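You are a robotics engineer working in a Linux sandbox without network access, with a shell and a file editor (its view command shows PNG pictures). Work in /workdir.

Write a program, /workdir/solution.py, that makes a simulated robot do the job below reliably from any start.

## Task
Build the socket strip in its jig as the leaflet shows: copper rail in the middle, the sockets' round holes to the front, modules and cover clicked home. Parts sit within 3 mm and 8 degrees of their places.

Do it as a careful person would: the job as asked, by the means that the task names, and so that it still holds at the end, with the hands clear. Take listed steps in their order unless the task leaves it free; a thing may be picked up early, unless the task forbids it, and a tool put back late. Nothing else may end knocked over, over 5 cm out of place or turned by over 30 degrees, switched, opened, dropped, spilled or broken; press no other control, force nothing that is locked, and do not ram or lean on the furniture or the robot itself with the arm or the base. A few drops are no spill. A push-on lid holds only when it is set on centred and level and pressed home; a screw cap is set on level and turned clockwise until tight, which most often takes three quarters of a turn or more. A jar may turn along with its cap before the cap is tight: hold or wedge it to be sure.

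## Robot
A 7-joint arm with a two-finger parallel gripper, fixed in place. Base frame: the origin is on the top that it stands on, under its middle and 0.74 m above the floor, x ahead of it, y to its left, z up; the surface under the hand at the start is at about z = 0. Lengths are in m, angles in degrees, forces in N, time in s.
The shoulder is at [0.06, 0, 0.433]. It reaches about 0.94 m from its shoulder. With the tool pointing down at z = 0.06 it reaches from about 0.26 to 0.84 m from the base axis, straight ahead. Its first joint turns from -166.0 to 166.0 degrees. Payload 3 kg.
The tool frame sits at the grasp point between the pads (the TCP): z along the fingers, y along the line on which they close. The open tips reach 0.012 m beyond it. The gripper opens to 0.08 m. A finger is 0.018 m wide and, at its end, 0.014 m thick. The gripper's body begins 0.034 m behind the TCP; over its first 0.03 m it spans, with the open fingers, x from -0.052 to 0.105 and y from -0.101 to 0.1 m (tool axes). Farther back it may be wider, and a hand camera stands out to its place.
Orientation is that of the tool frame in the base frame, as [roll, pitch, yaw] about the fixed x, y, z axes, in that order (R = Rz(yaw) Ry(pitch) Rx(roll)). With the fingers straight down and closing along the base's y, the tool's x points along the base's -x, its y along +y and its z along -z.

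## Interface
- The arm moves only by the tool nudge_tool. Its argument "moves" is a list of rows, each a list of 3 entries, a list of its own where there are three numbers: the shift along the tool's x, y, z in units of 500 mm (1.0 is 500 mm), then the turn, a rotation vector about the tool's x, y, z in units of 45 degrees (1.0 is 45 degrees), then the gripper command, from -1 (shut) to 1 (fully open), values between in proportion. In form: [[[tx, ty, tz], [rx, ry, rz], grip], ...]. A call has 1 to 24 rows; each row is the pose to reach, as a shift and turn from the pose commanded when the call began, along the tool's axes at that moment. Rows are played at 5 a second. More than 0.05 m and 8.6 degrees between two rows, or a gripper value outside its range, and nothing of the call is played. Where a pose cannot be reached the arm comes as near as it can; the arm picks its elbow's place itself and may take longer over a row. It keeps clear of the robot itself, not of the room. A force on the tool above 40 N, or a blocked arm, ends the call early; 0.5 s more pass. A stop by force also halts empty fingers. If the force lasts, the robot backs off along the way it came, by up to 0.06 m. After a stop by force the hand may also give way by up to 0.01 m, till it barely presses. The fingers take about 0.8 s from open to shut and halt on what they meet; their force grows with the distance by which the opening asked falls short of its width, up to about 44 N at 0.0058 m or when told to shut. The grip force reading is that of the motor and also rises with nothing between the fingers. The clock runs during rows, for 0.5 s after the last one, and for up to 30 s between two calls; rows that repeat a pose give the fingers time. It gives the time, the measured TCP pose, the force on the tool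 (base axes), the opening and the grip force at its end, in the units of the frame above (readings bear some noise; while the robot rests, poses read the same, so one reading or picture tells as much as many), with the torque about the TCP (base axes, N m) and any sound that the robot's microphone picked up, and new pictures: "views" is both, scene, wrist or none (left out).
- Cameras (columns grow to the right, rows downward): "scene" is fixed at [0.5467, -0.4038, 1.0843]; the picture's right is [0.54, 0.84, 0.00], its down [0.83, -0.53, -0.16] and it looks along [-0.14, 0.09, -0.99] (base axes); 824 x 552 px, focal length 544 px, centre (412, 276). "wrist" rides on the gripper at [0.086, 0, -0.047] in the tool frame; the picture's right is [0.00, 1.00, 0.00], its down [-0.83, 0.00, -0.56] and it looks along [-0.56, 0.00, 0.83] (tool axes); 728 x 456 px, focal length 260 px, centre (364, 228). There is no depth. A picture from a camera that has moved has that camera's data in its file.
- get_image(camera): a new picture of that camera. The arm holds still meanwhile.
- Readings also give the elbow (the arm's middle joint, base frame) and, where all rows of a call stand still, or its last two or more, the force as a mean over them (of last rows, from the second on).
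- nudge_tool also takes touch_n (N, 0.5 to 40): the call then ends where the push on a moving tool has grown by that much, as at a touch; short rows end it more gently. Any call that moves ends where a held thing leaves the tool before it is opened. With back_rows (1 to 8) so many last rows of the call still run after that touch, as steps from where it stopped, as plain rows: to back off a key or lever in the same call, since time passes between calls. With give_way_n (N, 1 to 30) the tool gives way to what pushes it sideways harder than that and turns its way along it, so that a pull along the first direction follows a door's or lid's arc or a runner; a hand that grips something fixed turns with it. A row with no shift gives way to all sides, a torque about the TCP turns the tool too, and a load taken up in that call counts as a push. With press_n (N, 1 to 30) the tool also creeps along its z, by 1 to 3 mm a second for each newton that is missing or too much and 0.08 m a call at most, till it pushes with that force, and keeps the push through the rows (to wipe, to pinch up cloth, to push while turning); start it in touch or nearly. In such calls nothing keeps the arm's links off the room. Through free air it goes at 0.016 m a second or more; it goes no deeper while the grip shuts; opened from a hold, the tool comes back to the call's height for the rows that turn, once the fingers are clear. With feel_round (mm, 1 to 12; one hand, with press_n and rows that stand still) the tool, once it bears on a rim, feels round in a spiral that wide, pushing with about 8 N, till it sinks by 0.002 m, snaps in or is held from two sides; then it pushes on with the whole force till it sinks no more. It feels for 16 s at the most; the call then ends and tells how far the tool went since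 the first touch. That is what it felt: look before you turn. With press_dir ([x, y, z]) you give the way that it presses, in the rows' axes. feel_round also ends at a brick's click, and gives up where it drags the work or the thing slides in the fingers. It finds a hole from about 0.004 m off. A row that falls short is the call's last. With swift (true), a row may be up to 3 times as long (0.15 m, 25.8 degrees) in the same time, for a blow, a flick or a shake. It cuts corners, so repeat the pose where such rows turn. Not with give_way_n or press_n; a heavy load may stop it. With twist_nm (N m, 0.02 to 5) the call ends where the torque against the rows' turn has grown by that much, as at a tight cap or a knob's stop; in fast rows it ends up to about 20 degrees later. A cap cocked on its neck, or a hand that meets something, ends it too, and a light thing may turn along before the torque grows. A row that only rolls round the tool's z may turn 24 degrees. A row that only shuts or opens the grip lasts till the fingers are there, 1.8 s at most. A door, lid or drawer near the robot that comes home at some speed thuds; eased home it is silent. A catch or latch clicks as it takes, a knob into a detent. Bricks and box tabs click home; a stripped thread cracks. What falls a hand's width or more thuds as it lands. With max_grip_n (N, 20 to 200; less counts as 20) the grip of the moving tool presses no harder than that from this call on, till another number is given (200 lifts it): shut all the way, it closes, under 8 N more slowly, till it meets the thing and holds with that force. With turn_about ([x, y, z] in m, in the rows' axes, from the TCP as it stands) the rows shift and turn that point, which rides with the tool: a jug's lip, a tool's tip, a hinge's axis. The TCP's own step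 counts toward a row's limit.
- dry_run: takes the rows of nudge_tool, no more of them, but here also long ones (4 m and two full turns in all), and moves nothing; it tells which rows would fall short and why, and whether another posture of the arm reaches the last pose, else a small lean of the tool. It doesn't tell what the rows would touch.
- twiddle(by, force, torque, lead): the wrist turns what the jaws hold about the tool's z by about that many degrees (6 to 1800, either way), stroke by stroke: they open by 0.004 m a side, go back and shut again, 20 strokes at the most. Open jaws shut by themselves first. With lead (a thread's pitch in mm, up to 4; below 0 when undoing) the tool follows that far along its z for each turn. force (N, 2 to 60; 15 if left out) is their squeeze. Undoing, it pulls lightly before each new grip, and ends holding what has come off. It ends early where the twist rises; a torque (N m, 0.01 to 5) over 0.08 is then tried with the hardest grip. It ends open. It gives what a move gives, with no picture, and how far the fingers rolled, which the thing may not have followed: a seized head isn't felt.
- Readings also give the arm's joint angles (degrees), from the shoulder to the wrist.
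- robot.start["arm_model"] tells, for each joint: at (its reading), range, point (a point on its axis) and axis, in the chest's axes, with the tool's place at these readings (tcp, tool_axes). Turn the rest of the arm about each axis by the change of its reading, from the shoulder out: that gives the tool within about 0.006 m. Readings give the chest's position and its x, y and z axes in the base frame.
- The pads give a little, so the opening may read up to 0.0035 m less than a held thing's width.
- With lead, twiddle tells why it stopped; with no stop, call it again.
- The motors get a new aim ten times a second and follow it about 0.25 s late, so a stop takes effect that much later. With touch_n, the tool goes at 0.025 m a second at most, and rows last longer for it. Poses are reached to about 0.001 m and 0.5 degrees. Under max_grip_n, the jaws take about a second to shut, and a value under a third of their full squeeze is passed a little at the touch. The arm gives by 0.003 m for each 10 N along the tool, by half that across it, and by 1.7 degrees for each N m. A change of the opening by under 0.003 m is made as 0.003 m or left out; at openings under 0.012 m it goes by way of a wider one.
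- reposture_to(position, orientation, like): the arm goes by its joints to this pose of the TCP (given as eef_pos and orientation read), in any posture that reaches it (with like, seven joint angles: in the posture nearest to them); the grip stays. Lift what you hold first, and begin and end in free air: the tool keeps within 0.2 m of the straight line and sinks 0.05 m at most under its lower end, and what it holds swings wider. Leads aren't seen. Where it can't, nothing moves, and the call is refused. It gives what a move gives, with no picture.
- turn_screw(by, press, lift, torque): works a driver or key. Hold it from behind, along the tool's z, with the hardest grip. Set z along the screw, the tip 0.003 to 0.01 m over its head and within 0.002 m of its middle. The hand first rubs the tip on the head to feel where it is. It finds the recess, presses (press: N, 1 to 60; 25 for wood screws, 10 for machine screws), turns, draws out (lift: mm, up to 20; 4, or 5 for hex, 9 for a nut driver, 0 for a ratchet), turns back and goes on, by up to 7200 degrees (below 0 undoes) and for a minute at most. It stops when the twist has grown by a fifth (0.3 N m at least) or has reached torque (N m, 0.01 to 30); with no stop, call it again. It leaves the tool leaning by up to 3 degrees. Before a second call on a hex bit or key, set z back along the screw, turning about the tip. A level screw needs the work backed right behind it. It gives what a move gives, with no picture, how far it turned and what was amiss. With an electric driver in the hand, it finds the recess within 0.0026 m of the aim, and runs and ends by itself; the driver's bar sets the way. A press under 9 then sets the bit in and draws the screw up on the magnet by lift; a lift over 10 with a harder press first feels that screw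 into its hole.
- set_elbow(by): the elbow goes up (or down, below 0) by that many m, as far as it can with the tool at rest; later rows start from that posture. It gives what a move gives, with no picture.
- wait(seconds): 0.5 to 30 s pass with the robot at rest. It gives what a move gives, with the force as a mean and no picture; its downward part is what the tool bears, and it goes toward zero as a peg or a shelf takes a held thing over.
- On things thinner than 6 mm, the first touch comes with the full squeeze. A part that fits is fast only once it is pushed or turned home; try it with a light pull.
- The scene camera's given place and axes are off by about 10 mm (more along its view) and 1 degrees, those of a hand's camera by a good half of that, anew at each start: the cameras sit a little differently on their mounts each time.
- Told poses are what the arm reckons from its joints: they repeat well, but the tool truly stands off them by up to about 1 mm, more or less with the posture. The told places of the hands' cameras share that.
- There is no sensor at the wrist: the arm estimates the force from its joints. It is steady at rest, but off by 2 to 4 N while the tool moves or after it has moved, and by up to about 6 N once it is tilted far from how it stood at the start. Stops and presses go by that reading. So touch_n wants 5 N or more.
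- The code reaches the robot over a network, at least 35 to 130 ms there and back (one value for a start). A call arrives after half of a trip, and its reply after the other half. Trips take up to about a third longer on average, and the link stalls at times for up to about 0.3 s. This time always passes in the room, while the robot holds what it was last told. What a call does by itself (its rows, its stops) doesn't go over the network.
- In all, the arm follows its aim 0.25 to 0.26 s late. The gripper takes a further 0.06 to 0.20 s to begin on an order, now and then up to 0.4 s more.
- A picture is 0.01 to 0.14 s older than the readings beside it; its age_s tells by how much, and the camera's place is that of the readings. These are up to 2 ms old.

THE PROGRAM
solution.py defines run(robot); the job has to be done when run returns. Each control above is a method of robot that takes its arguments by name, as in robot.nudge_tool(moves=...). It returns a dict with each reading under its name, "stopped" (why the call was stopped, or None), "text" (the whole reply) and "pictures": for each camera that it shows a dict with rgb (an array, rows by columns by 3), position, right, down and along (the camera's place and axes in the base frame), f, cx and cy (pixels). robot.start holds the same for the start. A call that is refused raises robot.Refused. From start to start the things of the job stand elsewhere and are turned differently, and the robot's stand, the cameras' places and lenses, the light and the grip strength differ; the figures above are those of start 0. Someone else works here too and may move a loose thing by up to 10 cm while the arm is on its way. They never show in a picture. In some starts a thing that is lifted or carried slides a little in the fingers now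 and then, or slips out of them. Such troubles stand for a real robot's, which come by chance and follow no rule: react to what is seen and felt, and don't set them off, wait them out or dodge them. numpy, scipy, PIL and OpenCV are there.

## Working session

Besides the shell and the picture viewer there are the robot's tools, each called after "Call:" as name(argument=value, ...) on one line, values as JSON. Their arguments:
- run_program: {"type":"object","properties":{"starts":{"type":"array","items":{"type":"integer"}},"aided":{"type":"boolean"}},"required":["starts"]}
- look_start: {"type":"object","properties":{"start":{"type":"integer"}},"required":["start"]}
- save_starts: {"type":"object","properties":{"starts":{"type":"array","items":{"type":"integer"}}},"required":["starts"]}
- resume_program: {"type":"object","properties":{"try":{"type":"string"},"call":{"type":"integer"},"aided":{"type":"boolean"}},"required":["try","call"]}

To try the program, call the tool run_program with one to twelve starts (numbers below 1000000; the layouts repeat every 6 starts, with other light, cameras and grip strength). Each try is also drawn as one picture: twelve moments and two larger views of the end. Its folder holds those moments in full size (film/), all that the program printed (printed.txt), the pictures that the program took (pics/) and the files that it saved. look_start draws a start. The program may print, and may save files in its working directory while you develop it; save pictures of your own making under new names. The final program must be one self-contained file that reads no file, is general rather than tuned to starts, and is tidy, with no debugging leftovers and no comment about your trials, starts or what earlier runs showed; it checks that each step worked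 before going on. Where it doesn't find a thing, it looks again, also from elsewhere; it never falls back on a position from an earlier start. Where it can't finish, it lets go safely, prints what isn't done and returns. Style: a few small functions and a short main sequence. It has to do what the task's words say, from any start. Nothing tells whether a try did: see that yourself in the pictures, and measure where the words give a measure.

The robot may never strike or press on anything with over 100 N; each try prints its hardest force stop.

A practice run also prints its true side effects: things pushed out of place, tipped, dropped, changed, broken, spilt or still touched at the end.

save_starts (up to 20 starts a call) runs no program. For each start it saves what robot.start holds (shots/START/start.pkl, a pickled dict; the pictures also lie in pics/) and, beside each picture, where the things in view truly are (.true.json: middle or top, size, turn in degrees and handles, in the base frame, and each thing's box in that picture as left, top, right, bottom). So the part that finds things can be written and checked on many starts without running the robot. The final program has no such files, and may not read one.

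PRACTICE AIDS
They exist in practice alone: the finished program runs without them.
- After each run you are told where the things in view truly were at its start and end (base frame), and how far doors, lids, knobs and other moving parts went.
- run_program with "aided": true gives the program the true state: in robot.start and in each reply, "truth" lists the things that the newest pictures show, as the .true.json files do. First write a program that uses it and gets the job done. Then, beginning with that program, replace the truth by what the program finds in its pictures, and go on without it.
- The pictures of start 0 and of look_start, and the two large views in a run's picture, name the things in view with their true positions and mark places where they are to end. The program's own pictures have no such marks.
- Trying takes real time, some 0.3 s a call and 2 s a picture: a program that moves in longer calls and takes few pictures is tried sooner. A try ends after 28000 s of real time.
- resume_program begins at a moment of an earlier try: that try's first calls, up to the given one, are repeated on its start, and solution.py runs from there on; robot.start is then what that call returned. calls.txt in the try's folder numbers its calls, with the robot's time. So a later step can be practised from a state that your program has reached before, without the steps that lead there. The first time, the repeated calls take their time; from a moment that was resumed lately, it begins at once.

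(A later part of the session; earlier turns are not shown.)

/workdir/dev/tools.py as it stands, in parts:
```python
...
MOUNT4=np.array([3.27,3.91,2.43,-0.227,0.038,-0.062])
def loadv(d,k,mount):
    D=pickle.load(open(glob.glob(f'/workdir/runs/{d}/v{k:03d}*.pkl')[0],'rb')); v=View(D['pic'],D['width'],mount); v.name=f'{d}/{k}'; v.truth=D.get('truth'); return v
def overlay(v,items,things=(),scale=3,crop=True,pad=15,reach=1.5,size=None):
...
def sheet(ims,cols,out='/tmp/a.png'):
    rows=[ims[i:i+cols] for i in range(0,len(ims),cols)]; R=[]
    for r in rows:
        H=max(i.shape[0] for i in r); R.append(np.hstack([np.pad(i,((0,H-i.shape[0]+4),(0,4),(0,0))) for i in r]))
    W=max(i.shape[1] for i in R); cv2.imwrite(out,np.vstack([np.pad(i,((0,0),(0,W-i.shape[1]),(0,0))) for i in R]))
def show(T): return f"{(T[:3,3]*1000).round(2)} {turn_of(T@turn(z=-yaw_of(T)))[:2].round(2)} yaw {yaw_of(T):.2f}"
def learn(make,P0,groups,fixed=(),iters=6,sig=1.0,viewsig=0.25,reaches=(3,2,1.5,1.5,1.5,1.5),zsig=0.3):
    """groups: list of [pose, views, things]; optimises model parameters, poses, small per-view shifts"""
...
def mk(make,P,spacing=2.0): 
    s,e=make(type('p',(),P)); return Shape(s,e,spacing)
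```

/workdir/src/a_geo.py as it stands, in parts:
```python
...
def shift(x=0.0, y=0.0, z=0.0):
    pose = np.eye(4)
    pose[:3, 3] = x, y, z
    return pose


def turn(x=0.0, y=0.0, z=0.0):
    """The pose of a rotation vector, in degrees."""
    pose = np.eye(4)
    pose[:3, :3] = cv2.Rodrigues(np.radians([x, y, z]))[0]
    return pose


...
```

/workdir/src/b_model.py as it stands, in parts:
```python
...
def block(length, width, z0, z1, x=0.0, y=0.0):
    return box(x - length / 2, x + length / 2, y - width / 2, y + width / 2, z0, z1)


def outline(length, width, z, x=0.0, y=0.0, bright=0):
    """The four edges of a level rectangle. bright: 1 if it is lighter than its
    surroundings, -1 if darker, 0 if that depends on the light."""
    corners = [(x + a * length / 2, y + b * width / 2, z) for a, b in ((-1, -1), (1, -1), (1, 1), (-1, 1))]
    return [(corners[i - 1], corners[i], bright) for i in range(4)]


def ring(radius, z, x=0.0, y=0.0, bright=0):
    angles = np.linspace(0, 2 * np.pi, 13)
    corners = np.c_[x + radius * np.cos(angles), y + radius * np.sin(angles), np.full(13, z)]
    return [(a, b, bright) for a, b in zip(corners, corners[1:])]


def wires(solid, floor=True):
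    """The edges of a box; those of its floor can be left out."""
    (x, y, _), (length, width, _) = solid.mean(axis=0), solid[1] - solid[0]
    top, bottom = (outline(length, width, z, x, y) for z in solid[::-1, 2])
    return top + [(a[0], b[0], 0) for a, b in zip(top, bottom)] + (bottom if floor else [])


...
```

View /tmp/a.png

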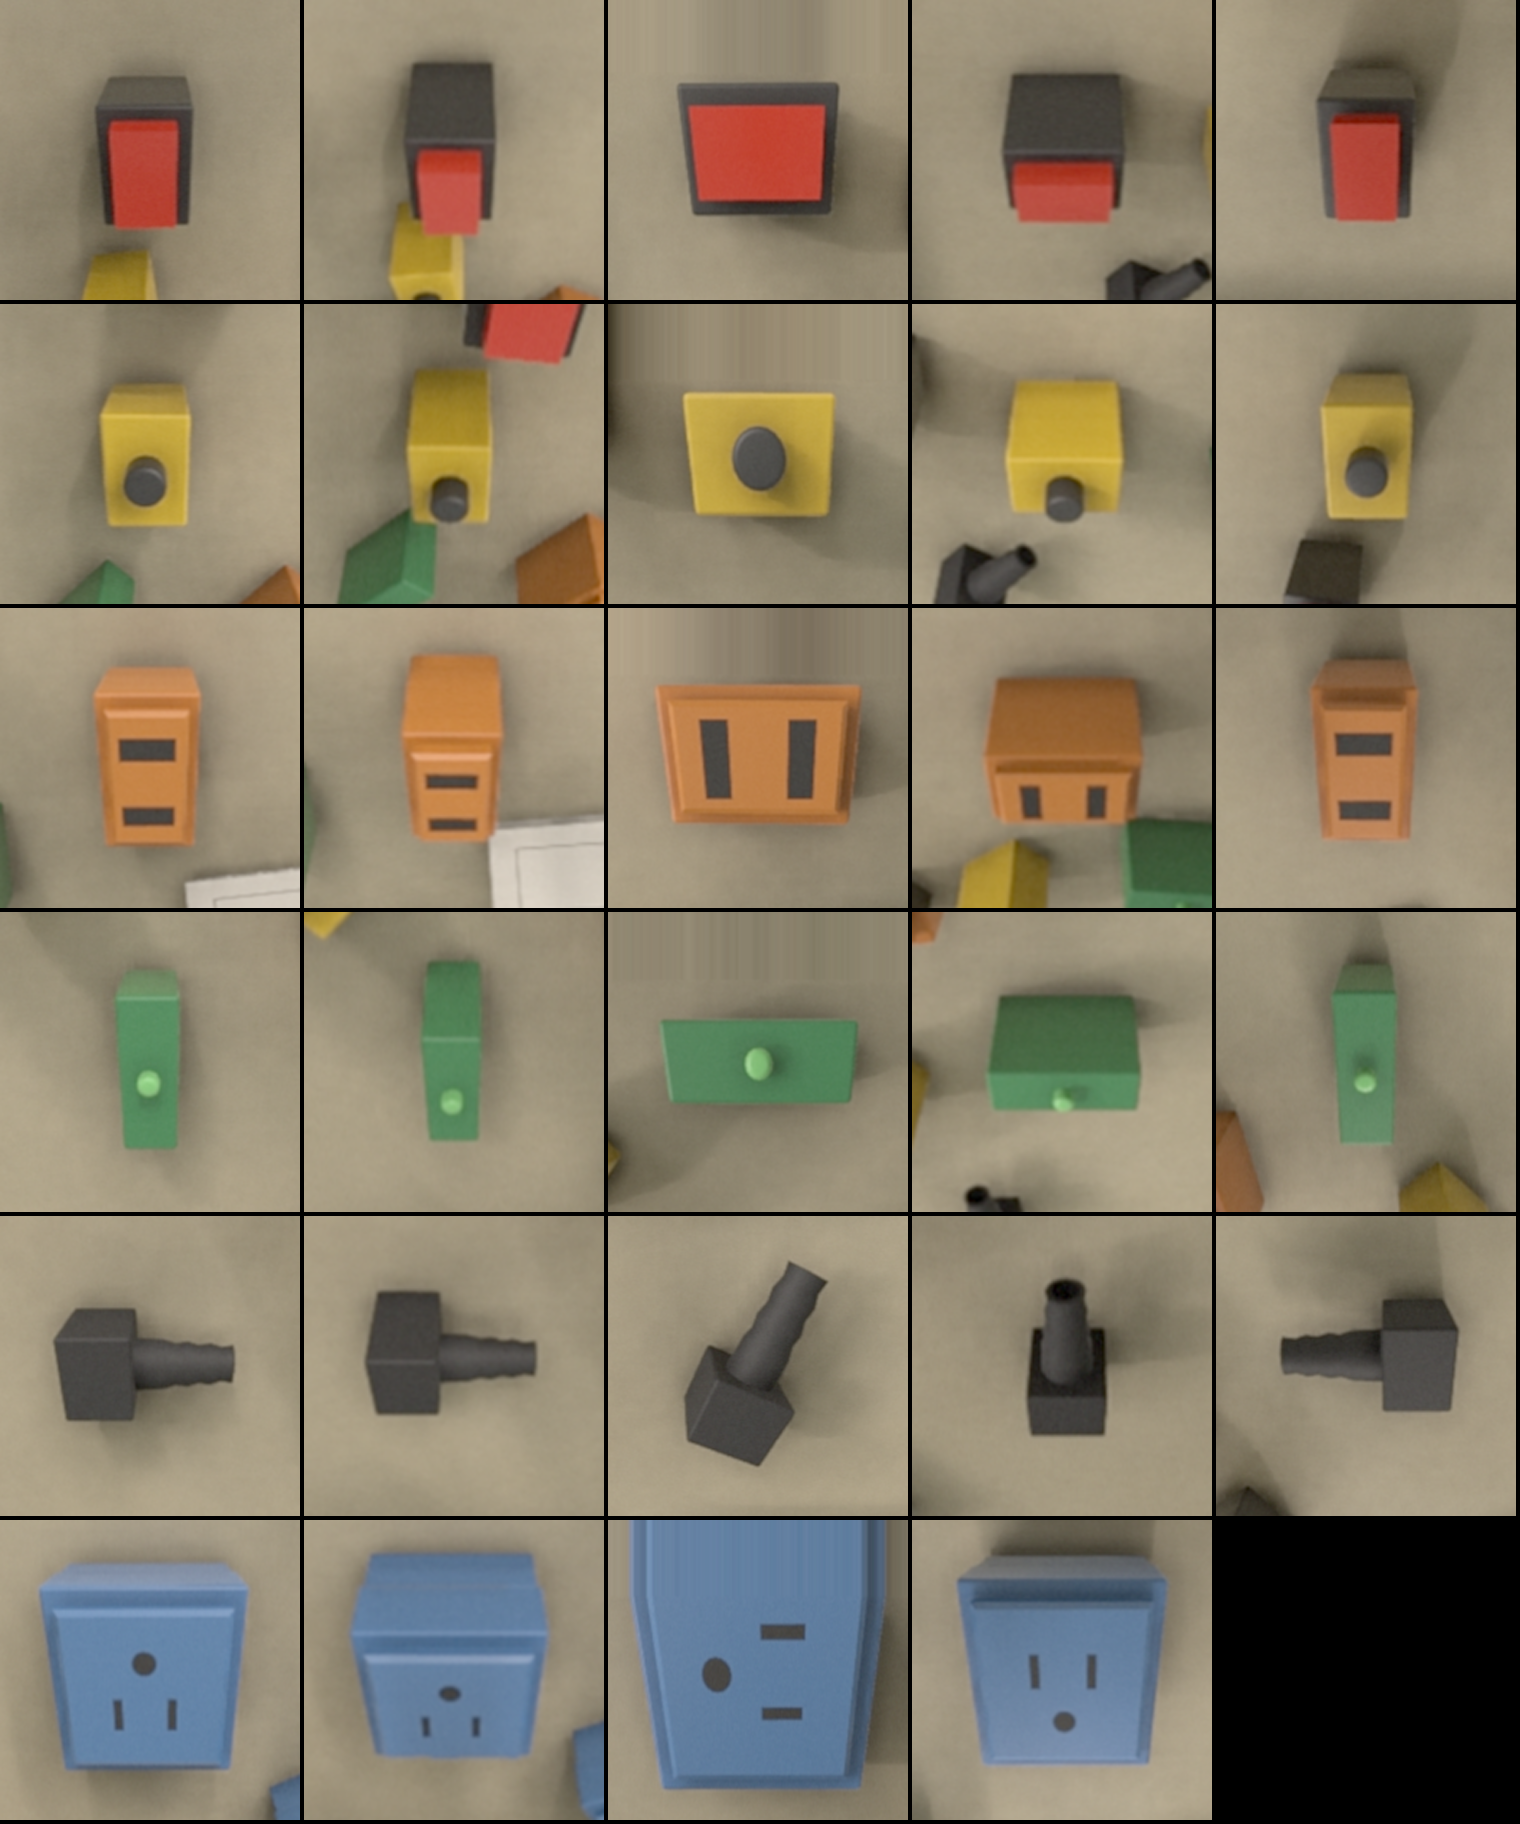

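```bash
cd /workdir; cat > dev/l_mod.py <<'E'
exec(open('/workdir/dev/tools.py').read())
def switch(p):
    b=block(p.L,p.W,0,p.H); r=block(p.l,p.w,p.H,p.h)
    return [b,r],wires(b)+[((-p.l/2,-p.w/2,p.h0),(p.l/2,-p.w/2,p.h0),0),((-p.l/2,p.w/2,p.h1),(p.l/2,p.w/2,p.h1),0)]+[((s*p.l/2,-p.w/2,p.h0),(s*p.l/2,p.w/2,p.h1),0) for s in(-1,1)]+outline(p.l,p.w,p.H)
def breaker(p):
    b=block(p.L,p.W,0,p.H)
    return [b,block(p.r*1.7,p.r*1.7,p.H,p.h)],wires(b)+ring(p.r,p.h,bright=-1)+ring(p.r,p.H,bright=-1)
def charger(p):
    b=block(p.L,p.W,0,p.H)
    return [b,block(p.l,p.w,p.H,p.h)],wires(b)+outline(p.l,p.w,p.h)+[e for s in(-1,1) for e in outline(p.sl,p.sw,p.h,0,s*p.sy,-1)]
def surge(p):
    b=block(p.L,p.W,0,p.H)
    return [b],wires(b)+ring(p.r,p.h,bright=1)
def boot(p):
    b=block(p.L,p.W,0,p.H)
    return [b,box(-p.t,-p.L/2,-p.r1*.7,p.r1*.7,p.z-p.r1*.7,p.z+p.r1*.7)],wires(b)
def socket(p):
    b=block(p.L,p.W,p.z,p.H)
    return [b,block(p.l,p.w,p.H,p.h)],wires(b)+outline(p.l,p.w,p.h)+ring(p.r,p.h,0,p.ry,-1)+[e for s in(-1,1) for e in outline(p.sl,p.sw,p.h,s*p.sx,p.sy,-1)]+outline(p.fl,p.fw,0)
M={'switch':(switch,dict(L=22,W=30,H=30,l=14,w=23,h=36,h0=36,h1=38),0,(0.718,-0.191,8)),
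'breaker':(breaker,dict(L=20,W=28,H=30,r=4.5,h=40),5,(0.719,-0.135,15)),
'charger':(charger,dict(L=23,W=38,H=31,l=16,w=30,h=36,sl=12,sw=5,sy=8),10,(0.659,-0.081,-24)),
'surge':(surge,dict(L=14,W=38,H=30,r=2.5,h=34),15,(0.726,-0.069,-30)),
'boot':(boot,dict(L=18,W=22,H=28,t=35,r1=4,z=17),20,(0.792+.013*.9,-0.145-.013*.44,-26)),
'socket':(socket,dict(L=44,W=46,z=10,H=31,l=35,w=35,h=36,r=2.5,ry=-7,sl=2,sw=7,sx=6.3,sy=5,fl=40,fw=46),25,(0.263,-0.073,0))}
if __name__=='__main__':
    ims=[]
    for n,(f,P,k0,c) in M.items():
        m=np.array([3.6,4.15,2.1,-0.23,-0.01,-0.09]); V=[loadv('005_start4',k,m) for k in range(k0,k0+(4 if n=='socket' else 5))]
        T0=shift(c[0]+.0005,c[1]+.001,0.0005)@turn(z=c[2])
        T,s=fit(mk(f,P),T0,V,[3,3,.3,.1,.1,3],reaches=(8,6,4,3,2)); print(n,show(T),s)
        g=[[T,V,[],0.0005]]; P=learn(f,P,g,sig=3,reaches=(6,4,3,2,2,1.5,1.5,1.5))
        ims+=[overlay(v,[(mk(f,P),g[0][0])],size=(300,300),pad=8) for v in V]
    sheet(ims,5)
E
time python dev/l_mod.py
```

```text
switch [ 718.52 -189.98    0.8 ] [ 0.   -0.01] yaw 8.17 0.5034985285805027
L=21.36(0.13) W=29.23(0.20) H=31.28(0.35) l=14.57(0.14) w=23.34(0.21) h=36.00(3.00) h0=37.58(0.50) h1=37.96(0.41)
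  pose [ 7.1845e+02 -1.9004e+02  5.4000e-01] [-0. -0.] yaw 8.33
  share 0.719 view offsets [0.1  0.05 0.03]
breaker [ 7.1940e+02 -1.3383e+02  6.9000e-01] [ 0.02 -0.01] yaw 14.77 0.6233559256362582
L=19.87(0.13) W=27.69(0.18) H=30.37(0.37) r=5.03(0.11) h=37.79(0.53)
  pose [ 7.1940e+02 -1.3385e+02  5.7000e-01] [ 0. -0.] yaw 14.68
  share 0.719 view offsets [0.06 0.04 0.02]
charger [ 6.5946e+02 -8.0230e+01 -1.4000e-01] [ 0.01 -0.01] yaw -24.09 0.5778984467394493
L=22.57(0.12) W=37.26(0.20) H=31.48(0.35) l=17.74(0.17) w=30.02(0.22) h=35.15(0.31) sl=12.36(0.24) sw=4.96(0.14) sy=7.98(0.08)
  pose [ 6.594e+02 -8.027e+01  4.200e-01] [-0.  0.] yaw -24.04
  share 0.69 view offsets [0.05 0.03 0.05]
surge [ 7.2644e+02 -6.8360e+01  6.5000e-01] [0. 0.] yaw -29.86 0.605586893836357
L=13.68(0.11) W=37.49(0.23) H=30.32(0.34) r=2.55(0.12) h=34.34(0.44)
  pose [ 7.2645e+02 -6.8340e+01  5.0000e-01] [0. 0.] yaw -29.96
  share 0.716 view offsets [0.09 0.03 0.03]
boot [ 8.0399e+02 -1.4939e+02  1.6000e-01] [-0.   -0.01] yaw -26.72 0.37296036744741695
L=17.47(0.15) W=21.33(0.20) H=26.94(0.36) t=35.00(3.00) r1=4.00(3.00) z=17.00(3.00)
  pose [ 8.0420e+02 -1.4959e+02  4.9000e-01] [0. 0.] yaw -26.09
  share 0.646 view offsets [0.08 0.11 0.02]
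socket [ 2.6377e+02 -7.2350e+01  5.0000e-02] [0.03 0.  ] yaw 0.27 0.47368070191613215
L=43.73(0.18) W=45.53(0.20) z=-0.38(0.55) H=31.21(0.40) l=35.71(0.26) w=35.59(0.20) h=35.30(0.38) r=2.75(0.11) ry=-7.84(0.16) sl=2.08(0.19) sw=7.86(0.37) sx=6.33(0.10) sy=4.45(0.20) fl=40.00(3.00) fw=45.93(0.36)
  pose [263.72 -72.28   0.33] [-0.  0.] yaw 0.26
  share 0.674 view offsets [0.11 0.11 0.06]
real	0m1.571s
user	0m1.664s
sys	0m0.073s
```

View /tmp/a.png

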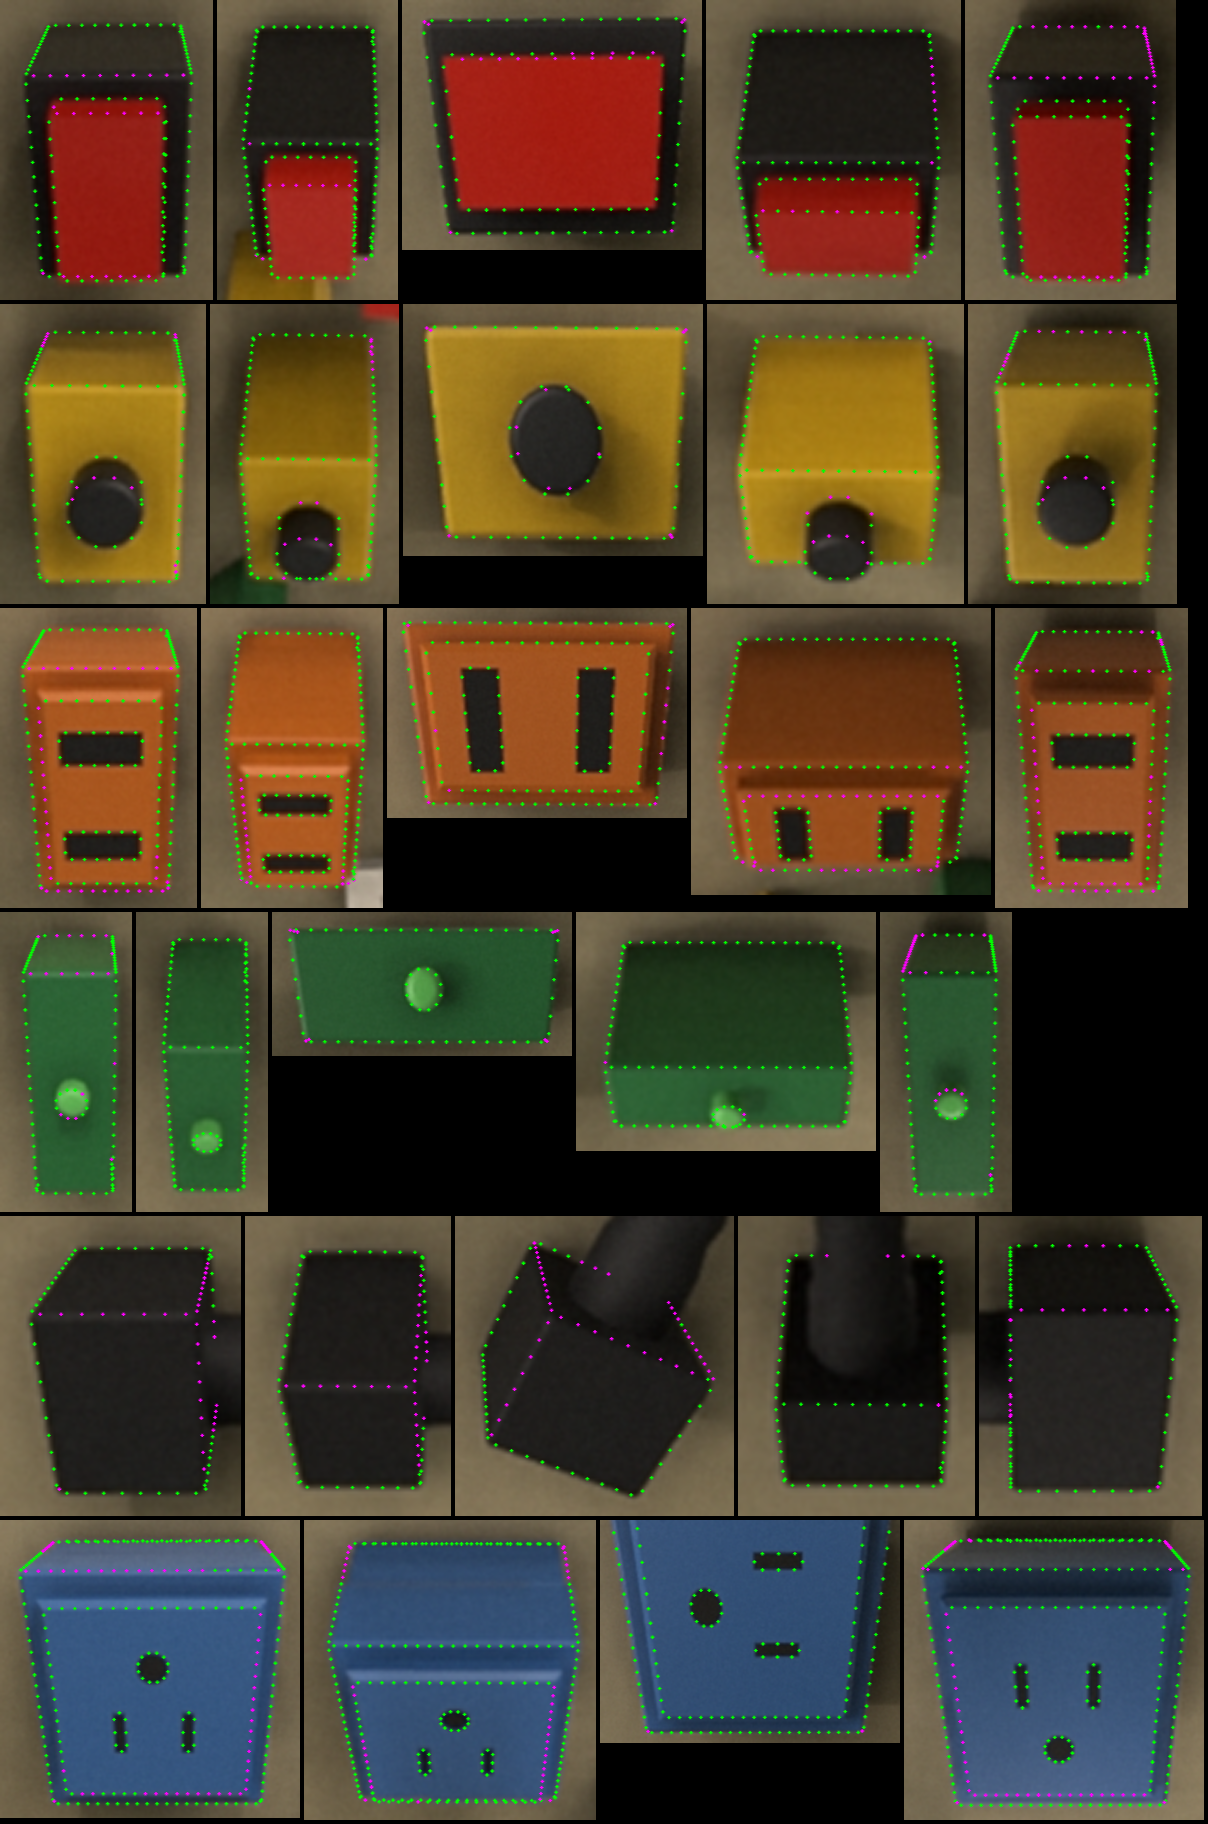

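```bash
cd /workdir; cat > /tmp/v.py <<'E'
exec(open('/workdir/dev/tools.py').read())
m=MOUNT4.copy()
ims=[]
for k in list(range(41,53))+[6,13,14,15,16,17,18]:
    v=loadv('004_start4',k,m); print(k,show(v.tool),v.opening)
    ims.append(cv2.resize(v.rgb[...,::-1].astype(np.uint8),None,fx=.55,fy=.55,interpolation=cv2.INTER_AREA))
sheet(ims,4)
E
python /tmp/v.py
```

```text
41 [ 594.53 -328.35   93.71] [-178.25  -24.97] yaw -172.02 0.08
42 [ 532.7  -336.83  109.16] [175.2  24.9] yaw -171.89 0.08
43 [ 605.89 -384.61   82.04] [  24.21 -174.05] yaw 97.92 0.08
44 [ 690.86 -372.82   82.43] [-24.22 174.04] yaw 97.93 0.08
45 [ 690.74 -372.69   82.31] [-24.24 174.05] yaw 97.93 0.08
46 [ 686.86 -342.57   89.92] [-24.95 177.85] yaw 97.99 0.08
47 [ 488.82 -369.92   88.96] [-25.18 178.12] yaw 98.05 0.08
48 [ 477.37 -285.39   82.47] [-23.95 173.75] yaw -82.18 0.08
49 [ 585.07 -270.05   82.4 ] [-23.87 173.8 ] yaw -82.21 0.08
50 [ 674.98 -258.03   82.01] [-23.88 173.78] yaw -82.21 0.08
51 [ 678.96 -288.09   88.65] [-25.97 177.87] yaw -81.69 0.08
52 [ 481.1  -315.6    89.54] [-24.81 178.22] yaw -82.07 0.08
6 [ 450.92 -124.17   73.57] [   0.66 -172.1 ] yaw 90.21 0.08
13 [450.55 -57.09  84.64] [-4.0000e-02  1.7835e+02] yaw -89.99 0.08
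14 [370.82 -34.99  68.34] [  0.24 179.99] yaw -90.08 0.08
15 [450.5  -34.66  67.9 ] [  0.21 179.99] yaw -90.07 0.08
16 [530.6  -34.57  68.38] [  0.21 179.99] yaw -90.07 0.08
17 [ 450.67 -125.85   80.58] [ -0.93 177.05] yaw -89.67 0.08
18 [405.52 -79.76  68.43] [179.93   0.41] yaw -179.87 0.08
```

View /tmp/a.png

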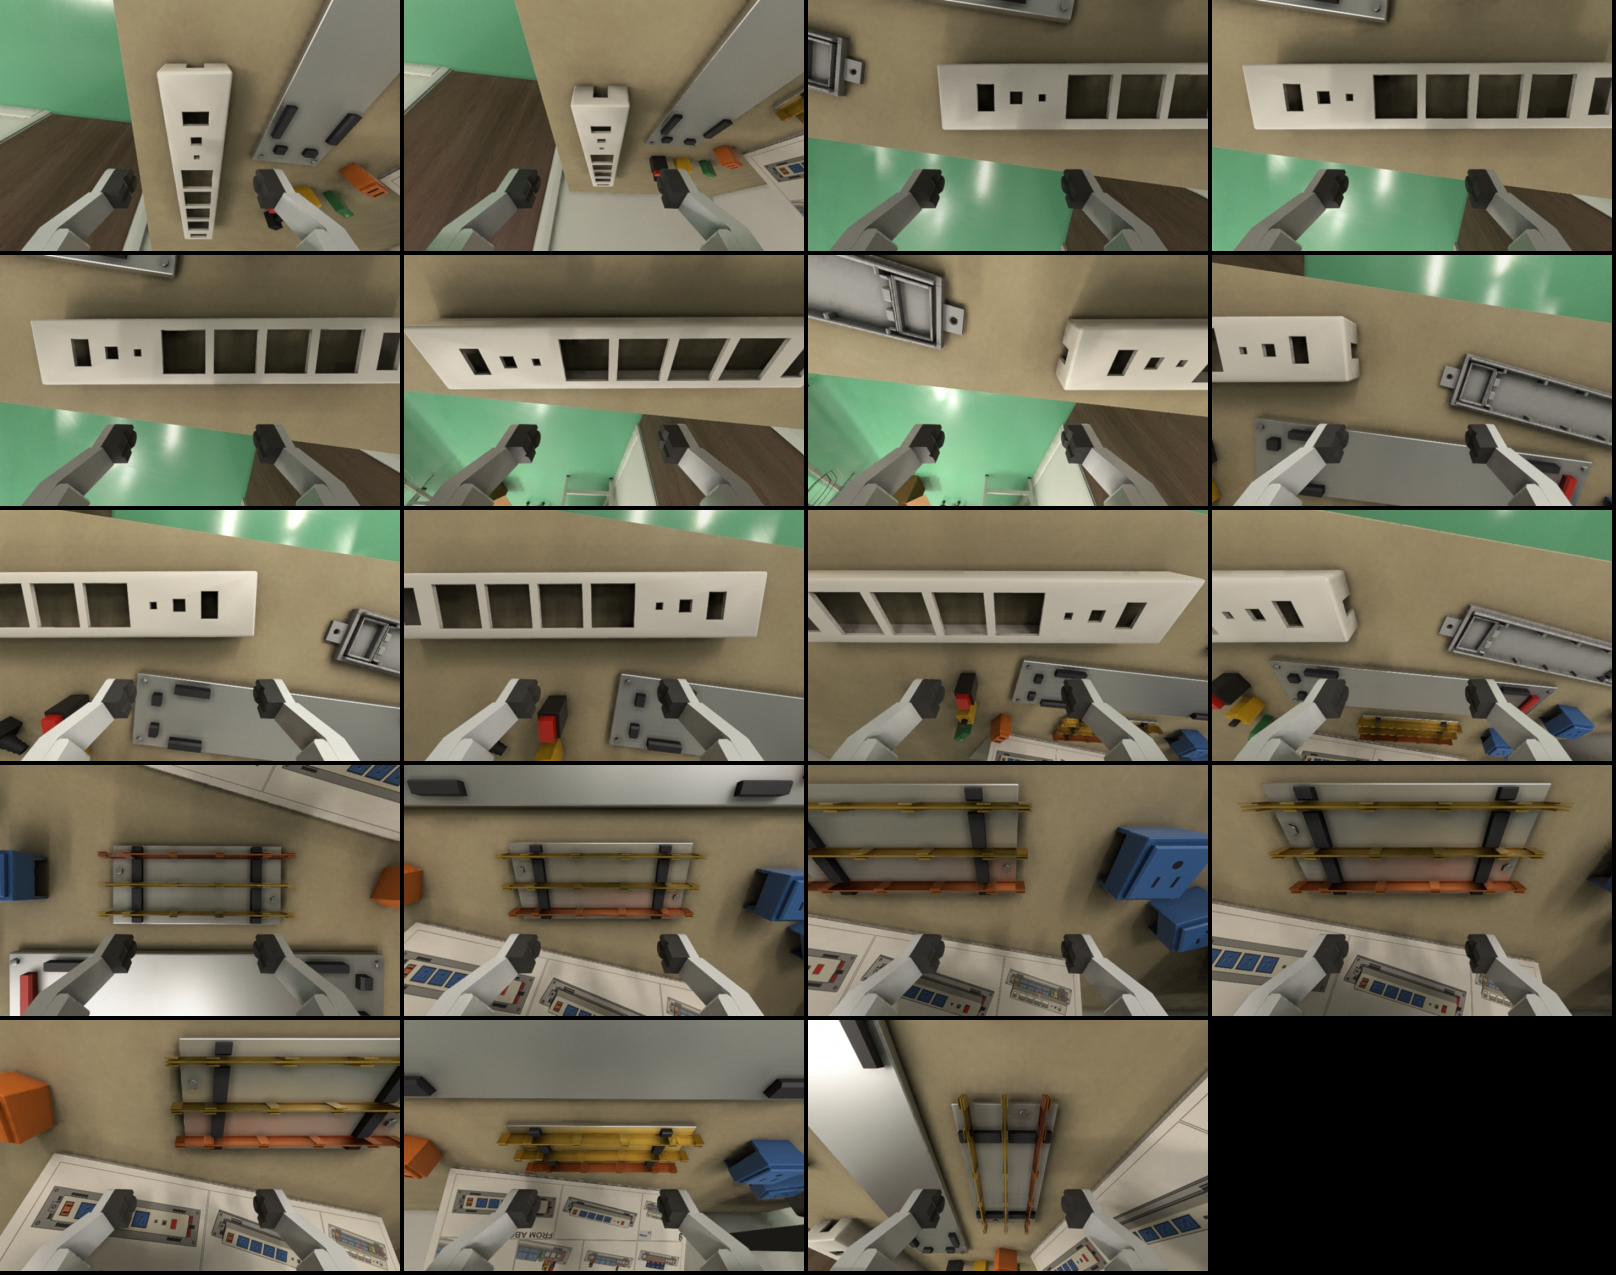

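```bash
cd /workdir; cat > dev/l_cover.py <<'E'
exec(open('/workdir/dev/tools.py').read())
def cover(p):
    b=block(p.L,p.W,0,p.H); E=wires(b)
    for x,l,w in [(p.x1,p.l1,p.w1),(p.x2,p.l2,p.w2),(p.x3,p.l3,p.w3),(p.x5,p.l5,p.w5)]+[(p.x4+k*p.p,p.l4,p.w4) for k in range(4)]:
        E+=outline(l,w,p.h,x,0,-1)
    return [b],E
P=dict(L=336,W=58,H=31,h=31,x1=-126.5,l1=15,w1=24,x2=-99.5,l2=11,w2=11,x3=-76.5,l3=6.4,w3=6.4,x4=-35.5,l4=38,w4=38,p=46,x5=147.5,l5=20,w5=32)
if __name__=='__main__':
    m=np.array([3.6,4.15,2.1,-0.23,-0.01,-0.09]); V=[loadv('004_start4',k,m) for k in range(41,53)]
    T0=shift(0.7065,-0.312,0.0)@turn(z=8)
    T,s=fit(mk(cover,P),T0,V,[3,3,.3,.1,.1,1]); print(show(T),s,m)
    g=[[T,V,[],0]]; P=learn(cover,P,g,zsig=.3,sig=2); print(np.round([e for i,e in learn.edge],1))
    ims=[overlay(V[i],[(mk(cover,P),g[0][0])],scale=2) for i in (3,5,9)]
    v=loadv('004_start4',14,m); ims.append(cv2.resize(np.clip(v.rgb[20:260,0:480,::-1]*1.5,0,255).astype(np.uint8),None,fx=3,fy=3,interpolation=cv2.INTER_CUBIC))
    sheet(ims,1)
E
time python dev/l_cover.py
```

```text
[ 7.0718e+02 -3.1241e+02  2.0000e-01] [ 0.03 -0.1 ] yaw 8.21 0.6175252406052054 [ 3.6   4.15  2.1  -0.23 -0.01 -0.09]
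L=336.19(0.95) W=57.35(0.10) H=30.07(0.28) h=31.04(0.24) x1=-127.17(0.46) l1=14.99(0.13) w1=23.81(0.16) x2=-100.24(0.46) l2=11.01(0.19) w2=10.91(0.19) x3=-77.27(0.47) l3=6.24(0.24) w3=6.27(0.25) x4=-36.31(0.46) l4=38.53(0.08) w4=38.20(0.07) p=45.95(0.06) x5=146.54(0.56) l5=19.07(0.61) w5=32.45(0.30)
  pose [ 7.0793e+02 -3.1233e+02  2.7000e-01] [ 0.   -0.06] yaw 8.23
  share 0.817 view offsets [0.15 0.1  0.12]
[0.5 0.8 0.8 0.8 0.5 0.7 0.8 0.8 0.5 0.9 nan 0.9 0.9 0.9 1.  0.8 1.  0.9
 0.9 0.9 1.  0.9 0.9 0.9 1.  0.9 0.9 0.8 0.9 0.9 0.8 0.8 1.  0.9 0.6 0.9
 0.9 0.9 0.7 0.8 0.9 0.9 0.8 0.8]
real	0m1.388s
user	0m1.950s
sys	0m0.100s
```

View /tmp/a.png

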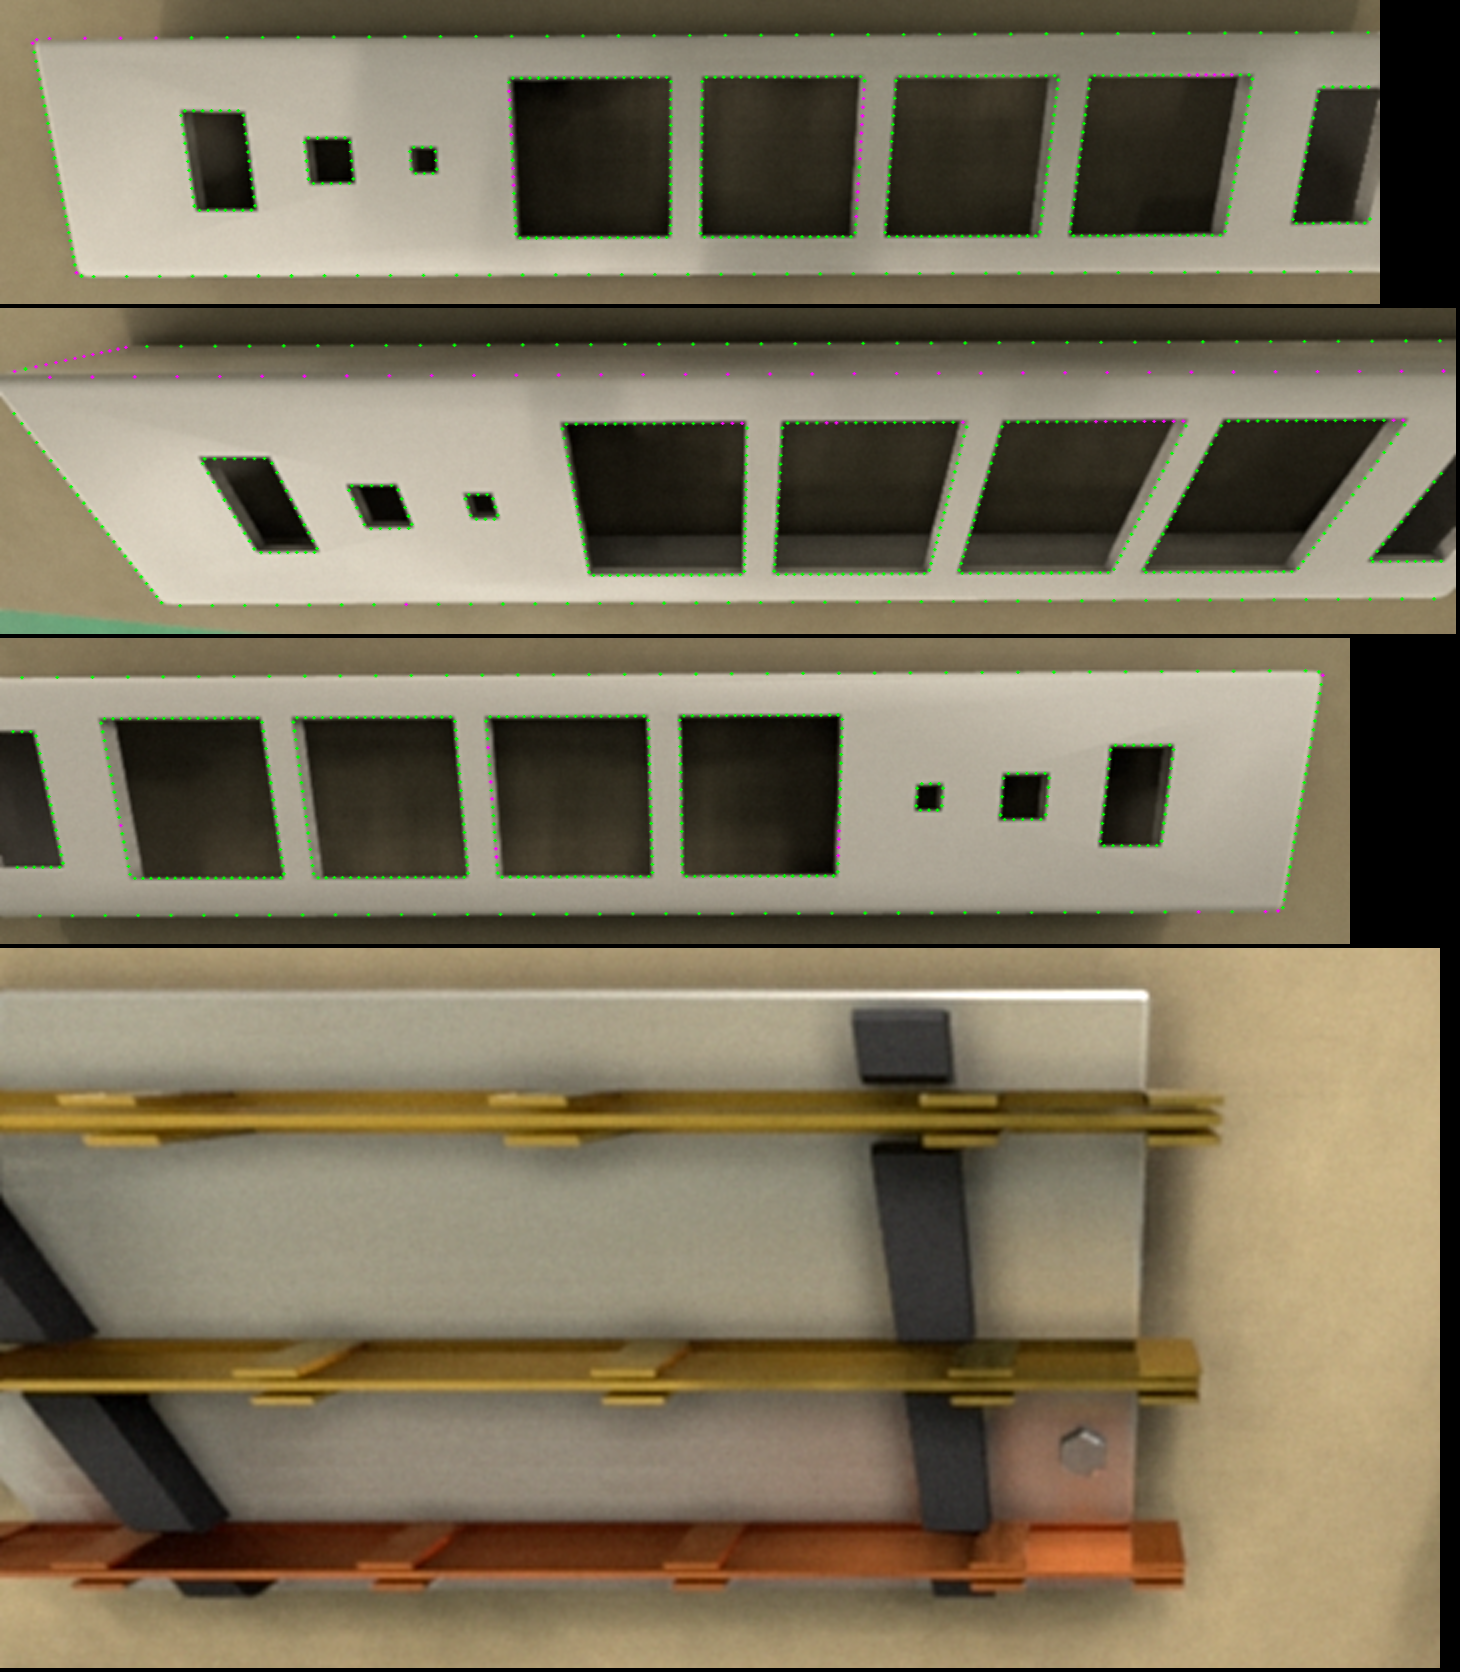

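```bash
cd /workdir; cat > dev/l_rail.py <<'E'
exec(open('/workdir/dev/tools.py').read())
def rail(p):
    b=block(p.L,p.t,0,p.H); E=outline(p.L,p.t,p.H)[1::2]+outline(p.L,p.t,0)[1::2]
    for x in (-p.x2,-p.x1,-p.x0,p.x0,p.x1,p.x2):
        for s in(-1,1):
            E+=[((x-p.c/2,s*p.y,p.h),(x+p.c/2,s*p.y,p.h),0)]+[((x+e*p.c/2,s*p.y,p.h),(x+e*p.c/2,s*p.y0,1),0) for e in(-1,1)]
    return [b],E
P=dict(L=195,t=1.2,H=13,x0=23,x1=69,x2=93.5,c=8,y=2,h=13,y0=1.0)
def rack(p):
    b=block(p.L,p.W,0,p.H); E=outline(p.L,p.W,p.H); S=[b]
    for s in(-1,1):
        for y0,y1 in ((-p.y3,-p.y2),(-p.y1,-p.y0),(p.y0,p.y1),(p.y2,p.y3)):
            E+=outline(p.w,y1-y0,p.h,s*p.x,(y0+y1)/2,-1); S.append(box(s*p.x-p.w/2,s*p.x+p.w/2,y0,y1,0,p.h))
    return S,E
R=dict(L=164,W=76,H=4,x=58,w=8,y0=2.3,y1=27.7,y2=32.3,y3=37,h=12)
if __name__=='__main__':
    m=np.array([3.6,4.15,2.1,-0.23,-0.01,-0.09]); V=[loadv('004_start4',k,m) for k in (6,13,14,15,16,17,18)]
    g=[[shift(0.4505,-0.079,0),V,[(mk(rail,P).solids,shift(0.4505,y,0.006)) for y in(-0.049,-0.079,-0.109)],0]]; R=learn(rack,R,g,sig=3,reaches=(6,4,3,2,1.5,1.5)); print(np.round([e for i,e in learn.edge],1)); G0=g[0][0]
    th=[(mk(rack,R).solids,G0)]
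    g=[[shift(0.4505,y,0.006),V,th+[(mk(rail,P).solids,shift(0.4505,yy,0.006)) for yy in(-0.049,-0.079,-0.109) if yy!=y],0.006] for y in(-0.049,-0.079,-0.109)]
    P=learn(rail,P,g,zsig=2,sig=1); print(np.round([e for i,e in learn.edge],1))
    sheet([overlay(V[i],[(mk(rail,P),x[0]) for x in g]+[(mk(rack,R),G0)],scale=2.5) for i in (0,3,5)],1)
E
time python dev/l_rail.py
```

```text
L=163.39(0.56) W=77.36(0.39) H=3.70(0.41) x=61.79(0.12) w=12.22(0.14) y0=0.89(0.17) y1=28.63(0.14) y2=32.95(0.14) y3=40.02(0.13) h=9.94(0.38)
  pose [ 4.5036e+02 -7.9000e+01 -2.0000e-02] [ 0.01 -0.02] yaw 0.00
  share 0.343 view offsets [0.14 0.05 0.07]
[0.1 0.2 0.2 0.3 0.6 0.5 0.5 0.6 0.5 0.6 0.4 0.3 0.4 0.6 0.5 0.3 0.4 0.9
 0.6 0.6 0.3 0.7 0.4 0.6 0.3 0.5 0.4 0.3 0.3 0.9 0.3 0.1 0.3 0.8 0.4 0.5]
L=195.00(1.00) t=1.18(0.05) H=14.48(0.17) x0=23.06(0.09) x1=68.95(0.12) x2=93.32(0.12) c=8.11(0.10) y=2.20(0.04) h=14.02(0.18) y0=2.13(0.06)
  pose [450.57 -49.17   4.25] [-0.01 -0.  ] yaw 0.02
  pose [450.53 -79.08   4.38] [-0.   -0.01] yaw -0.01
  pose [ 450.51 -108.98    4.47] [ 0.   -0.01] yaw 0.01
  share 0.553 view offsets [0.02 0.07 0.02]
[0.6 0.7 0.4 0.3 0.4 0.7 0.6 0.7 0.4 0.7 0.4 0.5 0.6 0.6 0.5 0.5 0.5 0.5
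 0.6 0.6 0.6 0.6 0.5 0.5 0.4 0.6 0.7 0.5 0.7 0.6 0.4 0.6 0.5 0.5 0.4 0.6
 0.7 0.6 0.7 0.4]
real	0m1.371s
user	0m2.199s
sys	0m0.096s
```

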